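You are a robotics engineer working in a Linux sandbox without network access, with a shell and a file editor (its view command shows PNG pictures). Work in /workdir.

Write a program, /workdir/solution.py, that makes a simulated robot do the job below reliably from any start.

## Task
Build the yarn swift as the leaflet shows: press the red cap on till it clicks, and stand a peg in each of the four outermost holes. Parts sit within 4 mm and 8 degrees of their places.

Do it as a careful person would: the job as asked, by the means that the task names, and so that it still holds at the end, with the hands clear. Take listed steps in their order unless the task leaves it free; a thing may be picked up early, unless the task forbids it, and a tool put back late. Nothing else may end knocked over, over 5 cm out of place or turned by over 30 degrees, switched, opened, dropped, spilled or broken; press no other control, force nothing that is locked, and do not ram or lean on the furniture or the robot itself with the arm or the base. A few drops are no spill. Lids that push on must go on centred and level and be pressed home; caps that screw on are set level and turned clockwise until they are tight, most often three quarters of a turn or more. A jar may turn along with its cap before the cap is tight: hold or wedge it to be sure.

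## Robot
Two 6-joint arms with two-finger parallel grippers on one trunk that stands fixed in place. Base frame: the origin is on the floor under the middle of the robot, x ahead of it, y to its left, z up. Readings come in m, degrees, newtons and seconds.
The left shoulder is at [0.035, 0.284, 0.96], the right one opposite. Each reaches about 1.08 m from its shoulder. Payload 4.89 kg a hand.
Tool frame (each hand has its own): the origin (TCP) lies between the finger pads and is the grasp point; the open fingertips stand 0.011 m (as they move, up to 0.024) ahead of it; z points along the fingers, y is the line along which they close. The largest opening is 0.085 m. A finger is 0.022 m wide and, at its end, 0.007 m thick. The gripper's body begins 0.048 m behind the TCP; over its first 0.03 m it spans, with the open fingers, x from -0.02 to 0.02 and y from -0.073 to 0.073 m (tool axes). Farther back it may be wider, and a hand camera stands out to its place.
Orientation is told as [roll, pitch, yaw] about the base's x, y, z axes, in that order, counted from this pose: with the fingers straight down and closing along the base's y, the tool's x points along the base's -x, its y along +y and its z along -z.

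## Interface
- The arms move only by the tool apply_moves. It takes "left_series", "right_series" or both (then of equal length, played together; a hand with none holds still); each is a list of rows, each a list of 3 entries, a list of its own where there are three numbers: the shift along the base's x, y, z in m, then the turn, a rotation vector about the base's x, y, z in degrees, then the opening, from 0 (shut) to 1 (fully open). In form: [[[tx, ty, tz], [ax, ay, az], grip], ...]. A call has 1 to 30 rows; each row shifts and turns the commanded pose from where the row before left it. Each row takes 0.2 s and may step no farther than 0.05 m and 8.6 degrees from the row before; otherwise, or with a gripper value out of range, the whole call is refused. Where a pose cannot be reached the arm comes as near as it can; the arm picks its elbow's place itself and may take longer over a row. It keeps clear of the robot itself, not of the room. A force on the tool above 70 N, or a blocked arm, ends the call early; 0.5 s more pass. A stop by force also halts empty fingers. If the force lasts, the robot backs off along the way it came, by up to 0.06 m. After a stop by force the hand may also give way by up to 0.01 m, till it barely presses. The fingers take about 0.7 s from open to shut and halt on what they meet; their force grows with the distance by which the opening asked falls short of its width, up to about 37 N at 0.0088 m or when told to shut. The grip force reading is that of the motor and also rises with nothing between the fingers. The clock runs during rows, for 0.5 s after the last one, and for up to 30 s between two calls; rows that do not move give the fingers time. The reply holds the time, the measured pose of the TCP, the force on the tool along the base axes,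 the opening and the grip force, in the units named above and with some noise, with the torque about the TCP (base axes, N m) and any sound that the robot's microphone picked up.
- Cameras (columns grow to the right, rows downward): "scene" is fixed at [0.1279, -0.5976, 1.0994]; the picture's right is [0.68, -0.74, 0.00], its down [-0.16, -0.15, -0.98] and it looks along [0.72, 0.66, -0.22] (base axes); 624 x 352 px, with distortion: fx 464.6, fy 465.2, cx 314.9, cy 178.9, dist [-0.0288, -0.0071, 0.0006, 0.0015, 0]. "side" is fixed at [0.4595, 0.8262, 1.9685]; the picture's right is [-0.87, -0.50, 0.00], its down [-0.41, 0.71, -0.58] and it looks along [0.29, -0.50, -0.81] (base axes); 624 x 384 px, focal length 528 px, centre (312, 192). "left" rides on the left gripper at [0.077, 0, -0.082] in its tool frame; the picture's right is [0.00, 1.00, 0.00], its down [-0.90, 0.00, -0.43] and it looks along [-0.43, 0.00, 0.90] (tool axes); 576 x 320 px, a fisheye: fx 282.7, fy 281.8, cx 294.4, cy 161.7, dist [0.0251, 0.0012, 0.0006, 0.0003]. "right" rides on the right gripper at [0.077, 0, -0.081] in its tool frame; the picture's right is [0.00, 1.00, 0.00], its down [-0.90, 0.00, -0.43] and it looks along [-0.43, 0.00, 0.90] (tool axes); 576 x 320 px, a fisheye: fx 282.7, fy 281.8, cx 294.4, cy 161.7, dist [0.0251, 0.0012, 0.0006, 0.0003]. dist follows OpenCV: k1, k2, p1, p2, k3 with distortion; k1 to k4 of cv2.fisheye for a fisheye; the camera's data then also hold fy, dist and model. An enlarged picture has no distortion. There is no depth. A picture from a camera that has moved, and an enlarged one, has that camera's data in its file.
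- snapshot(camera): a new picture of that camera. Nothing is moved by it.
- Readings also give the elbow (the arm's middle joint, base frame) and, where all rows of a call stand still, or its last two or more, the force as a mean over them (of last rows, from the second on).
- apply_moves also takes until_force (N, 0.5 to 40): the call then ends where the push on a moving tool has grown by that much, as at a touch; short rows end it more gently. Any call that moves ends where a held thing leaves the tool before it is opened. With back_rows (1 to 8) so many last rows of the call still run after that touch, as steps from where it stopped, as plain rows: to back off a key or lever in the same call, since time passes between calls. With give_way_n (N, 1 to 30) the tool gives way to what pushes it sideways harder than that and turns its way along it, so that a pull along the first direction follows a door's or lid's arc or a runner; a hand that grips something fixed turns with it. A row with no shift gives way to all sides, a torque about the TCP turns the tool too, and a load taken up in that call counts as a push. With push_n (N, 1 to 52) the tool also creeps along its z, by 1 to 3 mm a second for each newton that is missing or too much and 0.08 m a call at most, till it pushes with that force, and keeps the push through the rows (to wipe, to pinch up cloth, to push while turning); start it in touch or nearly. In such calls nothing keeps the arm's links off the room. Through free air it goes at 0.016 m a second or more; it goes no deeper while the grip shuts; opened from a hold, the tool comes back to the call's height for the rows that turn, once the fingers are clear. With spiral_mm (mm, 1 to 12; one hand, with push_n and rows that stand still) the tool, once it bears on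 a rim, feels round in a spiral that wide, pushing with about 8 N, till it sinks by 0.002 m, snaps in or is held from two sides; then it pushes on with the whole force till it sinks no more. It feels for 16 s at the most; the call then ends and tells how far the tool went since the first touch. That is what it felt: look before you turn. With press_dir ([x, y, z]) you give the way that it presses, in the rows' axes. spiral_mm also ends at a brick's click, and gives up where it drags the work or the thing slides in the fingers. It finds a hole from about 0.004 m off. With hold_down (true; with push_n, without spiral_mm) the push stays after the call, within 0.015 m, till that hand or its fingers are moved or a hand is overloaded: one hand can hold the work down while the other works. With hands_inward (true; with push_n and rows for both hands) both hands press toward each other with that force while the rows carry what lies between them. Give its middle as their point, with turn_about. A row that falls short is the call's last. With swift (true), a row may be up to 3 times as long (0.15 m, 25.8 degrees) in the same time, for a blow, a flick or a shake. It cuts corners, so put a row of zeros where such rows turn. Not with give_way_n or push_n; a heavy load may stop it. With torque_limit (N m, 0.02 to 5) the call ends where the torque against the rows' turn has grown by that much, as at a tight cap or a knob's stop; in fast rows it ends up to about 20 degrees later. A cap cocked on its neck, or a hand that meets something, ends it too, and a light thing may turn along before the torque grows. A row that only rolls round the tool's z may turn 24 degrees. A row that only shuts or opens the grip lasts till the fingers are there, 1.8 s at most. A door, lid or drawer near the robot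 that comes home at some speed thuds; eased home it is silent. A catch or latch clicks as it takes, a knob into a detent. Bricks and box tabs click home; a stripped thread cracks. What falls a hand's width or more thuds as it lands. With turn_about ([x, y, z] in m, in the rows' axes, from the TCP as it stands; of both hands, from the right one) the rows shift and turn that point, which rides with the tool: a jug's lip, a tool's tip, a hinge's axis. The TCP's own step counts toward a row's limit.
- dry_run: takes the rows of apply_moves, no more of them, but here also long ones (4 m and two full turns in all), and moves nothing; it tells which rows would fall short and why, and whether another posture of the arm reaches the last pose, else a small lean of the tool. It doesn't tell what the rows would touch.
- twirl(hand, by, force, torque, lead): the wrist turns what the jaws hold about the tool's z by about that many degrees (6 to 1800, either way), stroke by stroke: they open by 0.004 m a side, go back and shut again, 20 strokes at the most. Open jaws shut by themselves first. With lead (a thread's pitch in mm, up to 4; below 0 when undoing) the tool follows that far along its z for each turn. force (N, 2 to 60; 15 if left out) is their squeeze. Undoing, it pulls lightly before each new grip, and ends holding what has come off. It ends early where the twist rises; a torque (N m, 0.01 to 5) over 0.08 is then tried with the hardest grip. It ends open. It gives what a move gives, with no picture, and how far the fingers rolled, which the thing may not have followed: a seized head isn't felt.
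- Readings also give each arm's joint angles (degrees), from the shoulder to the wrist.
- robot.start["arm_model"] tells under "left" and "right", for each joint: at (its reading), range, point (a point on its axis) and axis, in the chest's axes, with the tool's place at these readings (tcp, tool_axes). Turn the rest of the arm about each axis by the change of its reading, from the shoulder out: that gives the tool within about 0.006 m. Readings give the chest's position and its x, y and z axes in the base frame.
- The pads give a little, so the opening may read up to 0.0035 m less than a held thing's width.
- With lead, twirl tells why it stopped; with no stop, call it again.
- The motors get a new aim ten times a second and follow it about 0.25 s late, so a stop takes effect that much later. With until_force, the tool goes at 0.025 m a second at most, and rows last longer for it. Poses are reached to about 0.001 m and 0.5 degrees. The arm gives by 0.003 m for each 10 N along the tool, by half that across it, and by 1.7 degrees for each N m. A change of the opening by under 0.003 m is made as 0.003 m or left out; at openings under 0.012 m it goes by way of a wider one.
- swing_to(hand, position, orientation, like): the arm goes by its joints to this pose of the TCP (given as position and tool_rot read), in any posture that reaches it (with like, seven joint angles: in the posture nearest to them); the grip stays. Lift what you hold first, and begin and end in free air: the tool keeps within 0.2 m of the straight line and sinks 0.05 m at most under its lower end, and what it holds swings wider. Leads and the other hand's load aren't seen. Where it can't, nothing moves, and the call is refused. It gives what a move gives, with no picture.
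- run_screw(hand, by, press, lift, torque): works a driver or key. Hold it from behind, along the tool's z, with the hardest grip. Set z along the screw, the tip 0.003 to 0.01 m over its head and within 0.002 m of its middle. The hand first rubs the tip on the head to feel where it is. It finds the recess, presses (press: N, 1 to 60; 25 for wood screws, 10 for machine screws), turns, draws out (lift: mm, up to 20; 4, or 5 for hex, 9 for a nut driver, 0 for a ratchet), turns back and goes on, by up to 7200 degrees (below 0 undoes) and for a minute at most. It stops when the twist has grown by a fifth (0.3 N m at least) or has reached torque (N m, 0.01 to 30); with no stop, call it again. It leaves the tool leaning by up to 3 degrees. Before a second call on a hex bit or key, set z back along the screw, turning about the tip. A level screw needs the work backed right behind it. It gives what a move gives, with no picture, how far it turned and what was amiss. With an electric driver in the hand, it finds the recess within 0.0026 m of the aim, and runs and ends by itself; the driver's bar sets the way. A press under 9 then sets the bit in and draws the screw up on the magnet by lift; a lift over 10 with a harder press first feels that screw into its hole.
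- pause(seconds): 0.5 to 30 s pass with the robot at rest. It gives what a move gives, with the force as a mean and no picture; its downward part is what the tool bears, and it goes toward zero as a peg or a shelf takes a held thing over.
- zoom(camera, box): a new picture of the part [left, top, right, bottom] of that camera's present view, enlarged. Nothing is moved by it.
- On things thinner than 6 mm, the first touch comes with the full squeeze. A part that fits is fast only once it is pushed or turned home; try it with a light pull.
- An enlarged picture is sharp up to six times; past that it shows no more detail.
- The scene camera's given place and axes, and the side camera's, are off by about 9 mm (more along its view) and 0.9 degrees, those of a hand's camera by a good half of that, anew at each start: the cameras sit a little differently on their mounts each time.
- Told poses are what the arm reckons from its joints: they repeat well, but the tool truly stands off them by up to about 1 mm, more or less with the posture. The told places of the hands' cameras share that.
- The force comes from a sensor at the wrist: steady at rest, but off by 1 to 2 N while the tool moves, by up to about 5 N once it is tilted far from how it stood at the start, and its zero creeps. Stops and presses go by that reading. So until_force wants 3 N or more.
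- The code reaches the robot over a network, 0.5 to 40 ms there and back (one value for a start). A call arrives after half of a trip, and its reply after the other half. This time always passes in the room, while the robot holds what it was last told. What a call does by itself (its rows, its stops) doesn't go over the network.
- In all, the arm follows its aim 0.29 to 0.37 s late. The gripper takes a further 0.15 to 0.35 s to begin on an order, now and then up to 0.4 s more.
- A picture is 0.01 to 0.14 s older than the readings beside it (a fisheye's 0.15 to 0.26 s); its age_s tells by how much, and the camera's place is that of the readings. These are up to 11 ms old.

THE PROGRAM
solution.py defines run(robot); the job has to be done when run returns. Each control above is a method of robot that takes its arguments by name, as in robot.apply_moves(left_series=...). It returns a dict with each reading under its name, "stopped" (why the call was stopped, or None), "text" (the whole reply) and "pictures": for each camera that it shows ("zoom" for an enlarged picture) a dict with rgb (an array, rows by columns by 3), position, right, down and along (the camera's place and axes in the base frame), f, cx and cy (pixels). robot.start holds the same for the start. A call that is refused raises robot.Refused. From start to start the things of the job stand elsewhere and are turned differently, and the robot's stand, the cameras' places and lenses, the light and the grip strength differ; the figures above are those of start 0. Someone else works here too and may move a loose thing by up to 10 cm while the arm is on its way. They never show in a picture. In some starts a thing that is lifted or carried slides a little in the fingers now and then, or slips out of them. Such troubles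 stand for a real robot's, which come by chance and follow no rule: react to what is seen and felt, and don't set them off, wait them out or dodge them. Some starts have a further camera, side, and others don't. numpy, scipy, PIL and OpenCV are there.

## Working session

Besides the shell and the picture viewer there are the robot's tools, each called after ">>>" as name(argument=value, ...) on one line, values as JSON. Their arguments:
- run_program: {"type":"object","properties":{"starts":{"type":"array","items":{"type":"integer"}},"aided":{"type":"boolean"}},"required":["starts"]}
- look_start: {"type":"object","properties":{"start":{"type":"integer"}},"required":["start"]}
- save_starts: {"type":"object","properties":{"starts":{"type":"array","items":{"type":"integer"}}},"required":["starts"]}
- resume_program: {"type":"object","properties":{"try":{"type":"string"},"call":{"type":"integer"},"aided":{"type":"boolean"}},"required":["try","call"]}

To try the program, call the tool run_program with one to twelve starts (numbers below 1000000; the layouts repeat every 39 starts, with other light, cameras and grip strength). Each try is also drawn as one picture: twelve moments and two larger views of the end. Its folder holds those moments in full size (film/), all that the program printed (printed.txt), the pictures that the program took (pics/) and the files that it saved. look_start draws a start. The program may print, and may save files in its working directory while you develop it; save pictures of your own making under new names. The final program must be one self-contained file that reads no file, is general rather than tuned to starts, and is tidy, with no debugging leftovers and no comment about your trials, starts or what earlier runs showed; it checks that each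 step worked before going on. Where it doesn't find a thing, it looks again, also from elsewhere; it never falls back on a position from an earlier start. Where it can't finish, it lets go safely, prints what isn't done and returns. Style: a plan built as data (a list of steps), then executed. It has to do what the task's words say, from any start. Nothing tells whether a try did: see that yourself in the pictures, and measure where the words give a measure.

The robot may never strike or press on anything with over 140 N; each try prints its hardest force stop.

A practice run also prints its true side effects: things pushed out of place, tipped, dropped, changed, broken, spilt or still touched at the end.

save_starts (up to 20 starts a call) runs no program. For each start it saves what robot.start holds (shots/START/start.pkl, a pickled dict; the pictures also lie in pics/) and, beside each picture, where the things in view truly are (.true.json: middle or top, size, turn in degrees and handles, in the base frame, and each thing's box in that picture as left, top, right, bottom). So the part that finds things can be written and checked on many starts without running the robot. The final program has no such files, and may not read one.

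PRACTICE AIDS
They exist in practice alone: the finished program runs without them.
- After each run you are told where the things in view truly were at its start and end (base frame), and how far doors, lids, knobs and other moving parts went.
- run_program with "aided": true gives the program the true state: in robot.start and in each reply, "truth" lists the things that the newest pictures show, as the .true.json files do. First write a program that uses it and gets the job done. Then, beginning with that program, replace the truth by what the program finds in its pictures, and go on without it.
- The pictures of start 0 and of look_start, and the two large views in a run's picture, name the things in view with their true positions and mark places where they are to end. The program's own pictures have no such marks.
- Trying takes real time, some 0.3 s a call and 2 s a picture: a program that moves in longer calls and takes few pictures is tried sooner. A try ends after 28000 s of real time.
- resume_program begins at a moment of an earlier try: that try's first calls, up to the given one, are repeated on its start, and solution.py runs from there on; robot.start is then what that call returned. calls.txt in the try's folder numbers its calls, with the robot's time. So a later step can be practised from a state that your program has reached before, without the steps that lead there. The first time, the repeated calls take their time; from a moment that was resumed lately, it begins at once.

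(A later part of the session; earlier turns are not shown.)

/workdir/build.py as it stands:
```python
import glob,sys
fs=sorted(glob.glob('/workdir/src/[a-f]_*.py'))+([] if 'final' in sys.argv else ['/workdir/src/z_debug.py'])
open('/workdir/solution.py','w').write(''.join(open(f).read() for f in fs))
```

>>> run_program(starts=[30,31,32,33,34,35,36,37,38], aided=false)

```text
start 30: the program ran to its end; ended at 632 s after 275 calls; force stops 0; side effects: none; picture: runs/030_start30/film.png
truly, at the start (base frame, m): cross foot middle [0.75, 0.231, 0.762], turned -1.0 degrees; swift hub middle [0.689, -0.289, 0.764], turned -13.0 degrees; brass collar middle [0.812, -0.383, 0.757], turned -146.0 degrees; swift arm middle [0.85, 0.363, 0.768], turned 0.0 degrees; swift arm middle [0.85, 0.427, 0.768], turned 0.0 degrees; yarn peg middle [0.825, -0.18, 0.803], turned -90.0 degrees; yarn peg middle [0.825, -0.23, 0.803], turned -90.0 degrees; yarn peg middle [0.825, -0.28, 0.803], turned -90.0 degrees; yarn peg middle [0.825, -0.33, 0.803], turned -90.0 degrees; spindle cap middle [0.672, -0.231, 0.76], turned 98.0 degrees; spindle foot middle [0.835, 0.045, 0.802], turned -45.0 degrees
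truly, at the end (base frame, m): cross foot middle [0.832, 0.047, 0.763], turned 45.0 degrees; swift hub middle [0.833, 0.048, 0.792], turned 2.0 degrees; brass collar middle [0.832, 0.048, 0.833], turned -146.0 degrees; swift arm middle [0.833, 0.048, 0.816], turned -44.0 degrees; swift arm middle [0.833, 0.047, 0.816], turned 46.0 degrees; yarn peg middle [0.936, 0.156, 0.861], turned -72.0 degrees; yarn peg middle [0.729, -0.061, 0.861], turned -73.0 degrees; yarn peg middle [0.725, 0.152, 0.861], turned -72.0 degrees; yarn peg middle [0.94, -0.057, 0.861], turned -87.0 degrees; spindle cap middle [0.832, 0.047, 0.853], turned 114.0 degrees
The yarn swift is built.

start 31: the program ran to its end; ended at 819 s after 352 calls; force stops 0; side effects: none; picture: runs/030_start31/film.png
truly, at the start (base frame, m): cross foot middle [0.875, 0.335, 0.763], turned 0.0 degrees; swift hub middle [0.981, -0.052, 0.764], turned 98.0 degrees; brass collar middle [0.96, -0.234, 0.757], turned -56.0 degrees; swift arm middle [0.9, 0.413, 0.768], turned 0.0 degrees; swift arm middle [0.9, 0.477, 0.768], turned 0.0 degrees; yarn peg middle [0.875, -0.13, 0.803], turned -90.0 degrees; yarn peg middle [0.875, -0.18, 0.803], turned -90.0 degrees; yarn peg middle [0.875, -0.23, 0.803], turned -90.0 degrees; yarn peg middle [0.875, -0.28, 0.803], turned -90.0 degrees; spindle cap middle [0.728, -0.111, 0.76], turned 162.0 degrees; spindle foot middle [0.885, 0.095, 0.802], turned -45.0 degrees
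truly, at the end (base frame, m): cross foot middle [0.884, 0.096, 0.763], turned 45.0 degrees; swift hub middle [0.884, 0.096, 0.792], turned 68.0 degrees; brass collar middle [0.885, 0.096, 0.833], turned -86.0 degrees; swift arm middle [0.885, 0.095, 0.816], turned -44.0 degrees; swift arm middle [0.885, 0.095, 0.816], turned 45.0 degrees; yarn peg middle [0.99, 0.202, 0.861], turned -58.0 degrees; yarn peg middle [0.78, -0.012, 0.861], turned -72.0 degrees; yarn peg middle [0.778, 0.2, 0.861], turned -72.0 degrees; yarn peg middle [0.992, -0.01, 0.861], turned -73.0 degrees; spindle cap middle [0.885, 0.095, 0.853], turned 178.0 degrees
find the loose parts: the peg 4 is not to be found
The yarn swift is built.

start 32: the program ran to its end; ended at 589 s after 279 calls; force stops 0; side effects: none; picture: runs/030_start32/film.png
truly, at the start (base frame, m): cross foot middle [0.837, 0.13, 0.763], turned -12.0 degrees; swift hub middle [0.928, -0.239, 0.764], turned -98.0 degrees; brass collar middle [0.793, -0.2, 0.757], turned -178.0 degrees; swift arm middle [0.85, 0.263, 0.768], turned 0.0 degrees; swift arm middle [0.85, 0.327, 0.768], turned 0.0 degrees; yarn peg middle [0.825, -0.28, 0.803], turned -90.0 degrees; yarn peg middle [0.825, -0.33, 0.803], turned -90.0 degrees; yarn peg middle [0.825, -0.38, 0.803], turned -90.0 degrees; yarn peg middle [0.825, -0.43, 0.803], turned -90.0 degrees; spindle cap middle [0.668, -0.359, 0.76], turned 123.0 degrees
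truly, at the end (base frame, m): cross foot middle [0.834, -0.055, 0.763], turned 46.0 degrees; swift hub middle [0.835, -0.055, 0.792], turned -68.0 degrees; brass collar middle [0.834, -0.055, 0.833], turned -132.0 degrees; swift arm middle [0.835, -0.055, 0.816], turned -45.0 degrees; swift arm middle [0.835, -0.055, 0.816], turned 45.0 degrees; yarn peg middle [0.941, 0.052, 0.861], turned -56.0 degrees; yarn peg middle [0.942, -0.16, 0.861], turned -56.0 degrees; yarn peg middle [0.728, 0.05, 0.861], turned -35.0 degrees; yarn peg middle [0.729, -0.161, 0.861], turned -63.0 degrees; spindle cap middle [0.835, -0.055, 0.853], turned 153.0 degrees
The yarn swift is built.

start 33: the program ran to its end; ended at 624 s after 273 calls; force stops 0; side effects: none; picture: runs/030_start33/film.png
truly, at the start (base frame, m): cross foot middle [0.737, 0.222, 0.762], turned -1.0 degrees; swift hub middle [0.659, -0.193, 0.764], turned 21.0 degrees; brass collar middle [0.875, -0.222, 0.757], turned 178.0 degrees; swift arm middle [0.85, 0.363, 0.768], turned 0.0 degrees; swift arm middle [0.85, 0.427, 0.768], turned 0.0 degrees; yarn peg middle [0.825, -0.18, 0.803], turned -90.0 degrees; yarn peg middle [0.825, -0.23, 0.803], turned -90.0 degrees; yarn peg middle [0.825, -0.28, 0.803], turned -90.0 degrees; yarn peg middle [0.825, -0.33, 0.803], turned -90.0 degrees; spindle cap middle [0.655, -0.339, 0.76], turned 39.0 degrees; spindle foot middle [0.835, 0.045, 0.802], turned -45.0 degrees; yarn swift project board middle [0.84, 0.045, 0.753], turned -90.0 degrees
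truly, at the end (base frame, m): cross foot middle [0.834, 0.045, 0.763], turned 45.0 degrees; swift hub middle [0.834, 0.046, 0.792], turned 36.0 degrees; brass collar middle [0.834, 0.046, 0.833], turned -137.0 degrees; swift arm middle [0.835, 0.046, 0.816], turned -45.0 degrees; swift arm middle [0.835, 0.045, 0.816], turned 45.0 degrees; yarn peg middle [0.94, 0.152, 0.861], turned -72.0 degrees; yarn peg middle [0.729, -0.062, 0.861], turned -74.0 degrees; yarn peg middle [0.729, 0.151, 0.861], turned -73.0 degrees; yarn peg middle [0.941, -0.061, 0.861], turned -88.0 degrees; spindle cap middle [0.835, 0.046, 0.853], turned 54.0 degrees
The yarn swift is built.

start 34: the program ran to its end; ended at 630 s after 281 calls; force stops 0; side effects: none; picture: runs/030_start34/film.png
truly, at the start (base frame, m): cross foot middle [0.745, 0.245, 0.763], turned -156.0 degrees; swift hub middle [0.912, -0.163, 0.764], turned -15.0 degrees; brass collar middle [0.876, -0.272, 0.757], turned -41.0 degrees; swift arm middle [0.85, 0.363, 0.768], turned 0.0 degrees; swift arm middle [0.85, 0.427, 0.768], turned 0.0 degrees; yarn peg middle [0.825, -0.18, 0.803], turned -90.0 degrees; yarn peg middle [0.825, -0.23, 0.803], turned -90.0 degrees; yarn peg middle [0.825, -0.28, 0.803], turned -90.0 degrees; yarn peg middle [0.825, -0.33, 0.803], turned -90.0 degrees; spindle cap middle [0.678, -0.187, 0.76], turned 55.0 degrees; spindle foot middle [0.835, 0.045, 0.802], turned -45.0 degrees; yarn swift project board middle [0.84, 0.045, 0.753], turned -90.0 degrees
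truly, at the end (base frame, m): cross foot middle [0.833, 0.044, 0.763], turned -135.0 degrees; swift hub middle [0.833, 0.044, 0.792], turned 30.0 degrees; brass collar middle [0.833, 0.044, 0.833], turned 4.0 degrees; swift arm middle [0.833, 0.044, 0.816], turned -45.0 degrees; swift arm middle [0.834, 0.044, 0.816], turned 45.0 degrees; yarn peg middle [0.939, 0.151, 0.861], turned -73.0 degrees; yarn peg middle [0.728, -0.062, 0.861], turned -75.0 degrees; yarn peg middle [0.728, 0.151, 0.861], turned -73.0 degrees; yarn peg middle [0.939, -0.062, 0.861], turned -88.0 degrees; spindle cap middle [0.833, 0.045, 0.853], turned 61.0 degrees
The yarn swift is built.

start 35: the program ran to its end; ended at 615 s after 278 calls; force stops 0; side effects: none; picture: runs/030_start35/film.png
truly, at the start (base frame, m): cross foot middle [0.902, 0.25, 0.763], turned -180.0 degrees; swift hub middle [0.998, -0.237, 0.764], turned -70.0 degrees; brass collar middle [0.695, -0.277, 0.755], turned 88.0 degrees; swift arm middle [0.9, 0.313, 0.768], turned 0.0 degrees; swift arm middle [0.9, 0.377, 0.768], turned 0.0 degrees; yarn peg middle [0.875, -0.23, 0.803], turned -90.0 degrees; yarn peg middle [0.875, -0.28, 0.803], turned -90.0 degrees; yarn peg middle [0.875, -0.33, 0.803], turned -90.0 degrees; yarn peg middle [0.875, -0.38, 0.803], turned -90.0 degrees; spindle cap middle [0.926, -0.274, 0.76], turned -73.0 degrees; spindle foot middle [0.885, -0.005, 0.802], turned -45.0 degrees; yarn swift project board middle [0.89, -0.005, 0.753], turned -90.0 degrees
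truly, at the end (base frame, m): cross foot middle [0.885, -0.005, 0.763], turned -135.0 degrees; swift hub middle [0.886, -0.005, 0.792], turned -85.0 degrees; brass collar middle [0.885, -0.006, 0.833], turned 118.0 degrees; swift arm middle [0.886, -0.005, 0.816], turned -45.0 degrees; swift arm middle [0.885, -0.005, 0.816], turned 45.0 degrees; yarn peg middle [0.991, 0.101, 0.861], turned -73.0 degrees; yarn peg middle [0.991, -0.111, 0.861], turned -63.0 degrees; yarn peg middle [0.78, 0.101, 0.861], turned -49.0 degrees; yarn peg middle [0.778, -0.111, 0.861], turned -75.0 degrees; spindle cap middle [0.885, -0.005, 0.853], turned -45.0 degrees
The yarn swift is built.

start 36: the program ran to its end; ended at 591 s after 274 calls; force stops 0; side effects: none; picture: runs/030_start36/film.png
truly, at the start (base frame, m): cross foot middle [0.856, 0.31, 0.763], turned -169.0 degrees; swift hub middle [0.768, -0.355, 0.762], turned -112.0 degrees; brass collar middle [0.804, -0.073, 0.757], turned -80.0 degrees; swift arm middle [0.85, 0.413, 0.768], turned 0.0 degrees; swift arm middle [0.85, 0.477, 0.768], turned 0.0 degrees; yarn peg middle [0.825, -0.13, 0.803], turned -90.0 degrees; yarn peg middle [0.825, -0.18, 0.803], turned -90.0 degrees; yarn peg middle [0.825, -0.23, 0.803], turned -90.0 degrees; yarn peg middle [0.825, -0.28, 0.803], turned -90.0 degrees; spindle cap middle [0.705, -0.081, 0.76], turned 147.0 degrees
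truly, at the end (base frame, m): cross foot middle [0.835, 0.096, 0.763], turned -135.0 degrees; swift hub middle [0.834, 0.095, 0.792], turned -20.0 degrees; brass collar middle [0.835, 0.096, 0.833], turned -94.0 degrees; swift arm middle [0.834, 0.096, 0.816], turned -44.0 degrees; swift arm middle [0.834, 0.096, 0.816], turned 45.0 degrees; yarn peg middle [0.94, 0.202, 0.861], turned -57.0 degrees; yarn peg middle [0.943, -0.008, 0.861], turned -70.0 degrees; yarn peg middle [0.728, -0.01, 0.861], turned -75.0 degrees; yarn peg middle [0.725, 0.2, 0.861], turned -72.0 degrees; spindle cap middle [0.834, 0.096, 0.853], turned -165.0 degrees
The yarn swift is built.

start 37: the program ran to its end; ended at 640 s after 281 calls; force stops 0; side effects: none; picture: runs/030_start37/film.png
truly, at the start (base frame, m): cross foot middle [0.871, 0.277, 0.763], turned -161.0 degrees; swift hub middle [0.715, -0.083, 0.764], turned -25.0 degrees; brass collar middle [0.807, -0.062, 0.757], turned -46.0 degrees; swift arm middle [0.9, 0.413, 0.768], turned 0.0 degrees; swift arm middle [0.9, 0.477, 0.768], turned 0.0 degrees; yarn peg middle [0.875, -0.13, 0.803], turned -90.0 degrees; yarn peg middle [0.875, -0.18, 0.803], turned -90.0 degrees; yarn peg middle [0.875, -0.23, 0.803], turned -90.0 degrees; yarn peg middle [0.875, -0.28, 0.803], turned -90.0 degrees; spindle cap middle [0.96, -0.076, 0.76], turned 25.0 degrees
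truly, at the end (base frame, m): cross foot middle [0.885, 0.095, 0.763], turned -135.0 degrees; swift hub middle [0.885, 0.095, 0.792], turned -9.0 degrees; brass collar middle [0.885, 0.095, 0.833], turned -46.0 degrees; swift arm middle [0.885, 0.095, 0.816], turned -44.0 degrees; swift arm middle [0.885, 0.095, 0.816], turned 46.0 degrees; yarn peg middle [0.99, 0.203, 0.861], turned -57.0 degrees; yarn peg middle [0.78, -0.012, 0.861], turned -73.0 degrees; yarn peg middle [0.778, 0.2, 0.861], turned -72.0 degrees; yarn peg middle [0.992, -0.009, 0.861], turned -77.0 degrees; spindle cap middle [0.885, 0.095, 0.853], turned 41.0 degrees
The yarn swift is built.

start 38: the program ran to its end; ended at 673 s after 309 calls; force stops 0; side effects: none; picture: runs/030_start38/film.png
truly, at the start (base frame, m): cross foot middle [0.956, 0.265, 0.763], turned 7.0 degrees; swift hub middle [0.82, -0.411, 0.76], turned -86.0 degrees; brass collar middle [0.936, -0.404, 0.753], turned -169.0 degrees; swift arm middle [0.9, 0.363, 0.768], turned 0.0 degrees; swift arm middle [0.9, 0.427, 0.768], turned 0.0 degrees; yarn peg middle [0.875, -0.18, 0.803], turned -90.0 degrees; yarn peg middle [0.875, -0.23, 0.803], turned -90.0 degrees; yarn peg middle [0.875, -0.28, 0.803], turned -90.0 degrees; yarn peg middle [0.875, -0.33, 0.803], turned -90.0 degrees; spindle cap middle [0.785, -0.195, 0.76], turned -55.0 degrees
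truly, at the end (base frame, m): cross foot middle [0.886, 0.045, 0.763], turned 45.0 degrees; swift hub middle [0.886, 0.045, 0.792], turned 4.0 degrees; brass collar middle [0.885, 0.045, 0.833], turned -48.0 degrees; swift arm middle [0.886, 0.045, 0.816], turned -45.0 degrees; swift arm middle [0.886, 0.045, 0.816], turned 45.0 degrees; yarn peg middle [0.992, 0.151, 0.861], turned -79.0 degrees; yarn peg middle [0.779, -0.06, 0.861], turned -75.0 degrees; yarn peg middle [0.78, 0.151, 0.861], turned -72.0 degrees; yarn peg middle [0.991, -0.062, 0.861], turned -88.0 degrees; spindle cap middle [0.885, 0.045, 0.853], turned -26.0 degrees
slot the cross foot into the spindle foot: the cross foot is not where it was
The yarn swift is built.
```

```bash
cd /workdir && cp solution.py final_v30.py && python3 build.py && echo "PLAN=PLAN[:3]+PLAN[-1:]" >> solution.py
```

```text
(no output)
```

>>> run_program(starts=[31], aided=true)

```text
start 31: the program ran to its end; ended at 1663 s after 636 calls; force stops 0; side effects: none; picture: runs/031_start31/film.png
truly, at the start (base frame, m): cross foot middle [0.875, 0.335, 0.763], turned 0.0 degrees; swift hub middle [0.981, -0.052, 0.764], turned 98.0 degrees; brass collar middle [0.96, -0.234, 0.757], turned -56.0 degrees; swift arm middle [0.9, 0.413, 0.768], turned 0.0 degrees; swift arm middle [0.9, 0.477, 0.768], turned 0.0 degrees; yarn peg middle [0.875, -0.13, 0.803], turned -90.0 degrees; yarn peg middle [0.875, -0.18, 0.803], turned -90.0 degrees; yarn peg middle [0.875, -0.23, 0.803], turned -90.0 degrees; yarn peg middle [0.875, -0.28, 0.803], turned -90.0 degrees; spindle cap middle [0.728, -0.111, 0.76], turned 162.0 degrees; spindle foot middle [0.885, 0.095, 0.802], turned -45.0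 degrees
truly, at the end (base frame, m): cross foot middle [0.875, 0.335, 0.763], turned 0.0 degrees; swift hub middle [0.981, -0.052, 0.764], turned 98.0 degrees; brass collar middle [0.96, -0.234, 0.757], turned -56.0 degrees; swift arm middle [0.9, 0.413, 0.768], turned 0.0 degrees; swift arm middle [0.9, 0.477, 0.768], turned 0.0 degrees; yarn peg middle [0.875, -0.13, 0.803], turned -90.0 degrees; yarn peg middle [0.875, -0.18, 0.803], turned -90.0 degrees; yarn peg middle [0.875, -0.23, 0.803], turned -90.0 degrees; yarn peg middle [0.875, -0.28, 0.803], turned -90.0 degrees; spindle cap middle [0.728, -0.111, 0.76], turned 162.0 degrees
find the loose parts: the peg 4 is not to be found
find the loose parts: the peg 4 is not to be found
find the loose parts: the peg 4 is not to be found
find the loose parts: the peg 4 is not to be found
find the loose parts: the peg 4 is not to be found
find the loose parts: the peg 4 is not to be found
find the loose parts: the peg 4 is not to be found
find the loose parts: the peg 4 is not to be found
The yarn swift is built.
```

```bash
cd /workdir && cp final_v30.py solution.py && sed -n '/FIND peg 1/,/FIND hub/p' runs/031_start31/debug.txt | awk '/fit/{split($0,a,"sup ");s=a[2]+0; if(s>best){best=s;line=$0};next}{if(line)print line; line="";best=0;print}' | cut -c1-215 | head -70
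```

```text
[  55.4 #31] FIND peg 1
[  55.4 #31] FOLLOW_UP peg 1 [ 879.   -280.    800.67] yaw 0.0 tilt 0.0
[  66.5 #36]    fit5 PEG [34, 36] sup 0.86 [ 874.5  -279.72  803.14] yaw 0.0 tilt 0.0 d [-4.5   0.28  2.47] [-0.03 -0.01  0.  ] | yarn peg err [-0.5   0.28  0.14] yaw -90.0 tilt 0 0.9s
[  66.5 #36] FIND peg 2
[  66.5 #36] FOLLOW_UP peg 2 [ 879.   -127.    800.67] yaw 0.0 tilt 0.0
[  73.8 #40]    fit6 PEG [38, 40] sup 0.87 [ 874.31 -129.79  803.57] yaw -0.0 tilt 0.1 d [-4.69 -2.79  2.9 ] [ 0.03 -0.1   0.  ] | yarn peg err [-0.69  0.21  0.57] yaw -90.0 tilt 0 0.8s
[  73.8 #40] FIND peg 3
[  73.8 #40] FOLLOW_UP peg 3 [ 879.   -178.    800.67] yaw 0.0 tilt 0.0
[  80.7 #44]    fit7 PEG [42, 44] sup 0.86 [ 874.47 -179.68  803.19] yaw 0.0 tilt 0.0 d [-4.53 -1.68  2.52] [-0.02 -0.01 -0.  ] | yarn peg err [-0.53  0.32  0.19] yaw -90.0 tilt 0 0.7s
[  80.7 #44] FIND peg 4
[  80.7 #44] FOLLOW_UP peg 4 [ 921.   -232.    759.17] yaw -2.0 tilt 90.0
[  89.2 #48]    fit10 PEG [46, 48] sup 0.14 [ 926.09 -241.02  768.52] yaw -178.3 tilt 103.4 d [-0.04  1.79 -1.11] [-10.86   2.31   0.  ] | brass collar err [-33.91  -7.02  11.52] yaw -56.0 tilt 0 0.3s
[  89.2 #48] FOLLOW_UP peg 4 [ 915.   -232.    800.67] yaw 0.0 tilt 0.0
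[  95.0 #52]    fit11 PEG [50, 52] sup 0.32 [ 884.84 -225.6   801.13] yaw -0.1 tilt 4.9 d [-30.16   6.4    0.46] [ 1.71 -4.62  0.  ] | yarn peg err [ 9.84  4.4  -1.87] yaw -90.0 tilt 0 0.8s
[  95.0 #52] FOLLOW_UP peg 4 [ 726.   -118.    800.67] yaw 0.0 tilt 0.0
[ 101.3 #56]    fit13 PEG [54, 56] sup 0.22 [ 697.05 -134.33  791.53] yaw -6.6 tilt 37.8 d [-10.6  -10.81  -0.84] [ 11.2  -10.57  -0.  ] | spindle cap err [-30.95 -23.33  31.53] yaw 162.0 tilt 0 0.3s
[ 101.3 #56] FOLLOW_UP peg 4 [723.   -79.   759.17] yaw -86.0 tilt 90.0
[ 108.5 #60]    fit15 PEG [58, 60] sup 0.28 [708.33 -70.46 750.78] yaw 91.9 tilt 90.0 d [ 8.39 14.04  9.55] [ 4.08 -0.02 -0.  ] | spindle cap err [-19.67  40.54  -9.22] yaw 162.0 tilt 0 0.9s
[ 108.5 #60] SURVEY 
[ 129.6 #73] FOLLOW_UP peg 4 [ 921.   -232.    759.17] yaw -2.0 tilt 90.0
[ 140.9 #78]    fit19 PEG [76, 78] sup 0.27 [ 912.2  -230.94  795.03] yaw -1.6 tilt 15.1 d [-7.    0.75 -6.25] [-5.13 -7.77  0.  ] | yarn peg err [37.2  -0.94 -7.97] yaw -90.0 tilt 0 0.7s
[ 140.9 #78] FOLLOW_UP peg 4 [ 912.   -232.    800.67] yaw 0.0 tilt 0.0
[ 161.0 #82]    fit77 PEG [80, 82] sup 0.33 [ 898.53 -220.65  792.01] yaw -135.3 tilt 174.4 d [ 3.64 17.55  3.32] [ 1.62 24.65  0.  ] | yarn peg err [ 23.53   9.35 -10.99] yaw -90.0 tilt 0 0.9s
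[ 161.0 #82] FOLLOW_UP peg 4 [ 726.   -121.    800.67] yaw 0.0 tilt 0.0
[ 187.0 #86]    fit104 PEG [84, 86] sup 0.22 [ 718.48 -114.28  777.23] yaw -98.2 tilt 133.7 d [-3.65  7.52  5.78] [27.37 26.31 -0.  ] | spindle cap err [-9.52 -3.28 17.23] yaw 162.0 tilt 0 0.4s
[ 187.0 #86] FOLLOW_UP peg 4 [723.   -79.   759.17] yaw -86.0 tilt 90.0
[ 207.2 #90]    fit119 PEG [88, 90] sup 0.28 [708.43 -68.96 751.2 ] yaw 91.9 tilt 90.0 d [ 7.97 13.83 11.03] [ 4.19 -0.02 -0.  ] | spindle cap err [-19.57  42.04  -8.8 ] yaw 162.0 tilt 0 0.7s
[ 207.2 #90] FOLLOW_UP peg 4 [ 723.   -133.    759.17] yaw 86.0 tilt 90.0
[ 227.2 #94]    fit186 PEG [92, 94] sup 0.36 [ 716.52 -111.82  794.27] yaw -139.4 tilt 150.0 d [-6.58 20.23  6.61] [13.58  2.97 -0.  ] | spindle cap err [-11.48  -0.82  34.27] yaw 162.0 tilt 0 0.6s
[ 227.2 #94] FOLLOW_UP peg 4 [1140.    191.    759.17] yaw 62.0 tilt 90.0
[ 227.2 #94] FOLLOW_UP peg 4 [1101.    212.    759.17] yaw -2.0 tilt 90.0
[ 227.2 #94]   !! find the peg 4 is not to be found
[ 227.2 #94] RECOVER False
[ 241.8 #95] FIND peg 4
[ 241.8 #95] SURVEY 
[ 258.3 #108] FOLLOW_UP peg 4 [ 921.   -232.    759.17] yaw -2.0 tilt 90.0
[ 269.4 #113]    fit188 PEG [111, 113] sup 0.17 [ 932.8  -221.22  747.53] yaw -169.4 tilt 70.9 d [ 11.64 -11.19 -11.41] [-25.   -19.79  -0.  ] | brass collar err [-27.2   12.78  -9.47] yaw -56.0 tilt 0 0.5s
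[ 269.4 #113] FOLLOW_UP peg 4 [ 915.   -232.    800.67] yaw 0.0 tilt 0.0
[ 276.0 #117]    fit191 PEG [115, 117] sup 0.40 [ 884.79 -224.5   800.28] yaw -0.1 tilt 4.8 d [-14.07  -6.93   0.6 ] [ 0.59 -0.59 -0.  ] | yarn peg err [ 9.79  5.5  -2.72] yaw -90.0 tilt 0 0.6s
[ 276.0 #117] FOLLOW_UP peg 4 [ 726.   -121.    800.67] yaw 0.0 tilt 0.0
[ 282.8 #121]    fit193 PEG [119, 121] sup 0.13 [ 712.78 -128.09  800.61] yaw 0.1 tilt 2.6 d [ -4.36 -16.14  -0.31] [ 3.8   6.28 -0.  ] | spindle cap err [-15.22 -17.09  40.61] yaw 162.0 tilt 0 0.4s
[ 282.8 #121] FOLLOW_UP peg 4 [723.   -79.   759.17] yaw -86.0 tilt 90.0
[ 290.2 #125]    fit195 PEG [123, 125] sup 0.28 [708.55 -71.59 750.61] yaw 92.0 tilt 89.9 d [ 8.56 13.9   8.4 ] [ 4.01 -0.15 -0.  ] | spindle cap err [-19.45  39.41  -9.39] yaw 162.0 tilt 0 1.0s
[ 290.2 #125] SURVEY 
[ 312.0 #138] FOLLOW_UP peg 4 [ 921.   -232.    759.17] yaw -2.0 tilt 90.0
[ 322.9 #143]    fit200 PEG [141, 143] sup 0.29 [ 912.54 -230.35  795.26] yaw 42.7 tilt 15.9 d [-3.59  6.97 -4.62] [ 4.46 -6.66 -0.  ] | yarn peg err [37.54 -0.35 -7.74] yaw -90.0 tilt 0 0.6s
[ 322.9 #143] FOLLOW_UP peg 4 [ 912.   -232.    800.67] yaw 0.0 tilt 0.0
[ 344.4 #147]    fit257 PEG [145, 147] sup 0.32 [ 898.76 -220.84  792.2 ] yaw -135.4 tilt 174.4 d [ 3.52 17.25  3.17] [ 1.68 24.61  0.  ] | yarn peg err [ 23.76   9.16 -10.8 ] yaw -90.0 tilt 0 1.0s
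[ 344.4 #147] FOLLOW_UP peg 4 [ 726.   -121.    800.67] yaw 0.0 tilt 0.0
[ 367.5 #151]    fit282 PEG [149, 151] sup 0.29 [ 724.34 -119.32  775.57] yaw -136.3 tilt 132.7 d [0.4  2.36 0.18] [ 5.05 20.86  0.  ] | spindle cap err [-3.66 -8.32 15.57] yaw 162.0 tilt 0 0.9s
[ 367.5 #151] FOLLOW_UP peg 4 [723.   -79.   759.17] yaw -86.0 tilt 90.0
[ 389.2 #155]    fit298 PEG [153, 155] sup 0.30 [708.49 -67.11 750.45] yaw 91.9 tilt 89.8 d [ 8.72 13.65 12.87] [ 4.1  -0.18 -0.  ] | spindle cap err [-19.51  43.89  -9.55] yaw 162.0 tilt 0 0.9s
[ 389.2 #155] FOLLOW_UP peg 4 [ 723.   -133.    759.17] yaw 86.0 tilt 90.0
[ 411.4 #159]    fit365 PEG [157, 159] sup 0.40 [ 715.65 -111.47  794.72] yaw -139.4 tilt 149.7 d [-6.44 21.07  6.01] [14.07  2.85 -0.  ] | spindle cap err [-12.35  -0.47  34.72] yaw 162.0 tilt 0 0.9s
[ 411.4 #159] FOLLOW_UP peg 4 [1143.    197.    759.17] yaw 62.0 tilt 90.0
[ 411.4 #159] FOLLOW_UP peg 4 [1101.    212.    759.17] yaw -2.0 tilt 90.0
[ 411.4 #159]   !! find the peg 4 is not to be found
[ 411.4 #159] RECOVER False
[ 430.1 #160] FIND peg 4
[ 430.1 #160] SURVEY 
[ 446.6 #173] FOLLOW_UP peg 4 [ 921.   -232.    759.17] yaw -2.0 tilt 90.0
[ 457.8 #178]    fit366 PEG [176, 178] sup 0.15 [ 929.5  -230.81  744.41] yaw 172.8 tilt 96.3 d [14.76  1.49  8.45] [10.32  6.36 -0.  ] | brass collar err [-30.5    3.19 -12.59] yaw -56.0 tilt 0 0.4s
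[ 457.8 #178] FOLLOW_UP peg 4 [ 912.   -232.    800.67] yaw 0.0 tilt 0.0
[ 464.4 #182]    fit369 PEG [180, 182] sup 0.24 [ 885.32 -224.3   810.86] yaw -2.9 tilt 27.7 d [-26.68   7.7   10.18] [ 12.51 -24.72   0.  ] | yarn peg err [10.32  5.7   7.86] yaw -90.0 tilt 0 0.6s
[ 464.4 #182] FOLLOW_UP peg 4 [ 726.   -121.    800.67] yaw 0.0 tilt 0.0
[ 470.5 #186]    fit371 PEG [184, 186] sup 0.19 [ 702.63 -128.69  793.53] yaw -3.3 tilt 27.4 d [-9.87 -9.93 -1.74] [ 7.21 -7.02  0.  ] | spindle cap err [-25.37 -17.69  33.53] yaw 162.0 tilt 0 0.4s
[ 470.5 #186] FOLLOW_UP peg 4 [723.   -79.   759.17] yaw -86.0 tilt 90.0
[ 477.9 #190]    fit373 PEG [188, 190] sup 0.28 [708.44 -69.7  750.75] yaw -88.1 tilt 90.2 d [ 8.42 13.88 10.29] [ 4.15  0.16 -0.  ] | spindle cap err [-19.56  41.3   -9.25] yaw 162.0 tilt 0 0.9s
[ 477.9 #190] SURVEY 
[ 499.6 #203] FOLLOW_UP peg 4 [ 921.   -232.    759.17] yaw -2.0 tilt 90.0
```

```bash
cd /workdir && ls && cmp solution.py final_v30.py; wc -l src/*.py && cat src/c_survey.py
```

```text
build.py
ctx.sh
dev.py
ed.py
exp_cap.py
explib.py
final_v30.py
hack_bars.py
hack_corner.py
hack_drop.py
hack_resume.py
kin.py
ls_starts.py
mont.py
pics
runs
shots
show.py
solution.py
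src
src_v11
src_v16
src_v19
src_v24
src_v28
start0
t_ask.py
t_cal.py
t_cal2.py
t_col.py
t_det.py
t_dims.py
t_dims2.py
t_drag.py
t_drop.py
t_fing.py
t_fing2.py
t_fing3.py
t_fing4.py
t_fing5.py
t_fing6.py
t_fing7.py
t_ik.py
t_leads.py
t_lie.py
t_loc.py
t_loc2.py
t_low.py
t_map.py
t_move.py
t_ortho.py
t_pad.py
t_pad2.py
t_plan.py
t_refit.py
t_rel.py
t_shift.py
t_stat.py
t_sup.py
t_wide.py
tmp
truth.py
  288 src/a_geometry.py
  250 src/b_vision.py
   93 src/c_survey.py
  175 src/d_arm.py
  126 src/e_kit.py
  825 src/f_builder.py
   76 src/z_debug.py
 1833 total


# ---------------------------------------------------------------- finding things on the table

CELL = 3 * MM
MAP_X, MAP_Y = np.arange(0.45, 1.2, CELL), np.arange(-0.7, 0.7, CELL)
TINT_OF_LOG_RGB = np.array([[1, -1, 0], [0, 1, -1], [1 / 9, 1 / 9, 1 / 9]], np.float32).T
TINTS = {"dark wood": (0.25, 0.18, -0.07), "light wood": (0.17, 0.26, 0.03), "brass": (0.2, 0.65, -0.04),
         "red": (0.6, 0.0, -0.08), "white": (0.0, 0.0, 0.13)}


def map_points(height):
    return np.stack(np.meshgrid(MAP_X, MAP_Y, [height], indexing="ij"), -1)[:, :, 0]


def contrast_kernel(outline, gap, band, solid=True):
    """Averages a map inside the outline (or along its inner edge) and subtracts the band around it."""
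    half = int((np.abs(outline).max() + gap + band) / CELL) + 2
    inside = np.zeros((2 * half + 1,) * 2, np.uint8)
    cv2.fillConvexPoly(inside, cv2.convexHull(np.round(outline[:, 1::-1] / CELL + half).astype(np.int32)), 1)
    away = (ndimage.distance_transform_edt(1 - inside) - ndimage.distance_transform_edt(inside)) * CELL
    core, ring = (away < 0) & (solid | (away >= -band)), (away > gap) & (away <= gap + band)
    return (core / core.sum() - ring / ring.sum()).astype(np.float32)


class Survey:
    """Overview pictures merged into colour maps of the table as seen from above."""

    def __init__(self, views, height):
        self.views, self.height, self.background = views, height, 0
        self.pictures = [self.tinted(view) for view in views]
        coarse = cv2.resize(self.merged(height), None, fx=1 / 6, fy=1 / 6, interpolation=cv2.INTER_AREA)
        self.background = cv2.resize(ndimage.median_filter(coarse, (13, 15, 1)), (len(MAP_Y), len(MAP_X)))

    def tinted(self, view):
        """The picture's tints against its commonest one, with a fourth channel that is zero on the fingers."""
        free = np.ones(view.rgb.shape[:2], np.float32)
        for centre, radius in zip(view.fingers, view.finger_radii):
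            size = 1.3 * radius / MM * view.pixels_per_mm(centre) + 2
            cv2.circle(free, view.pixels(centre).astype(int).tolist(), int(size), 0, -1)
        picture = np.dstack([np.log(view.rgb + 4) @ TINT_OF_LOG_RGB, free])
        middle = sample(picture, view.pixels(map_points(self.height)[75:185:3, 100:370:3]))
        picture[..., :3] -= np.median(middle[middle[..., 3] > 0.99], 0)[:3]
        return picture

    def merged(self, height, known=()):
        """The cells' tints against their surroundings, from the pictures in which no known thing covers them."""
        points, total, weights = map_points(height), 0, 1e-6
        for view, picture in zip(self.views, self.pictures):
            picture = picture.copy()
            for thing in known:
                hull = cv2.convexHull(view.pixels(thing.outline()).astype(np.int32))
                cv2.polylines(cv2.fillConvexPoly(picture, hull, 0), [hull], True, 0, 3)
            seen = sample(picture, view.pixels(points))
            weight = (seen[..., 3:] > 0.99) * unit(view.eye - points)[..., 2:] ** 4
            total, weights = total + weight * (seen[..., :3] - self.background), weights + weight
        return (total / weights).astype(np.float32)

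    def likeness(self, colour, heights, known):
        """From 0 to 1, how much each cell has this colour at all of these heights over the board."""
        tints = np.mean([self.merged(self.height + height, known) for height in heights], 0)
        wanted = np.array(TINTS[colour], np.float32)
        strength = np.clip(tints @ wanted / (wanted @ wanted), 0, 1)
        return (strength * np.clip((unit(tints) @ unit(wanted) - 0.6) / 0.3, 0, 1)).astype(np.float32)

    def board(self, shape):
        """The board's pose: it is less green than the table round it."""
        redness = np.clip(self.merged(self.height)[..., 0], -0.08, 0.05)
        best = (-np.inf, None)
        for yaw in np.arange(-30, 31, 1.5):
            kernel = contrast_kernel(shape.edges[:, 0] @ turn(UP * yaw).T, 0, 15 * MM, solid=False)
            scores = cv2.filter2D(redness, -1, kernel, borderType=cv2.BORDER_CONSTANT)
            row, column = np.unravel_index(scores.argmax(), scores.shape)
            if scores.max() > best[0]:
                best = (scores.max(), level((MAP_X[row], MAP_Y[column], self.height - shape.height / 2), yaw))
        return best[1]

    def spots(self, thing, stance, allowed, known):
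        """Scores and places on the board of what looks like the thing in this stance, among the allowed cells."""
        outline = thing.shape.edges[:, 0] @ stance.T
        rise = -outline[:, 2].min()
        heights = np.arange(0.5, 2, 0.4) * rise if rise > 30 * MM else [rise + 9 * MM]
        likeness = self.likeness(thing.colour, heights, known)
        length, width = np.ptp(outline[:, :2], axis=0)
        yaws = np.arange(-90, 90, 4) if length > 1.5 * width else [0]
        outline *= 0.85 if length < 0.06 else 1
        kernels = (contrast_kernel(outline @ turn(UP * yaw).T, 10 * MM, 12 * MM) for yaw in yaws)
        scores = np.stack([cv2.filter2D(likeness, -1, kernel) for kernel in kernels])
        best = scores.max(0) * allowed
        peaks = np.argwhere((best == ndimage.maximum_filter(best, 15)) & (best > 0.12))
        headings = np.take(yaws, scores.argmax(0))
        return [(best[row, column], level((MAP_X[row], MAP_Y[column], self.height), headings[row, column]))
                for row, column in peaks]
```

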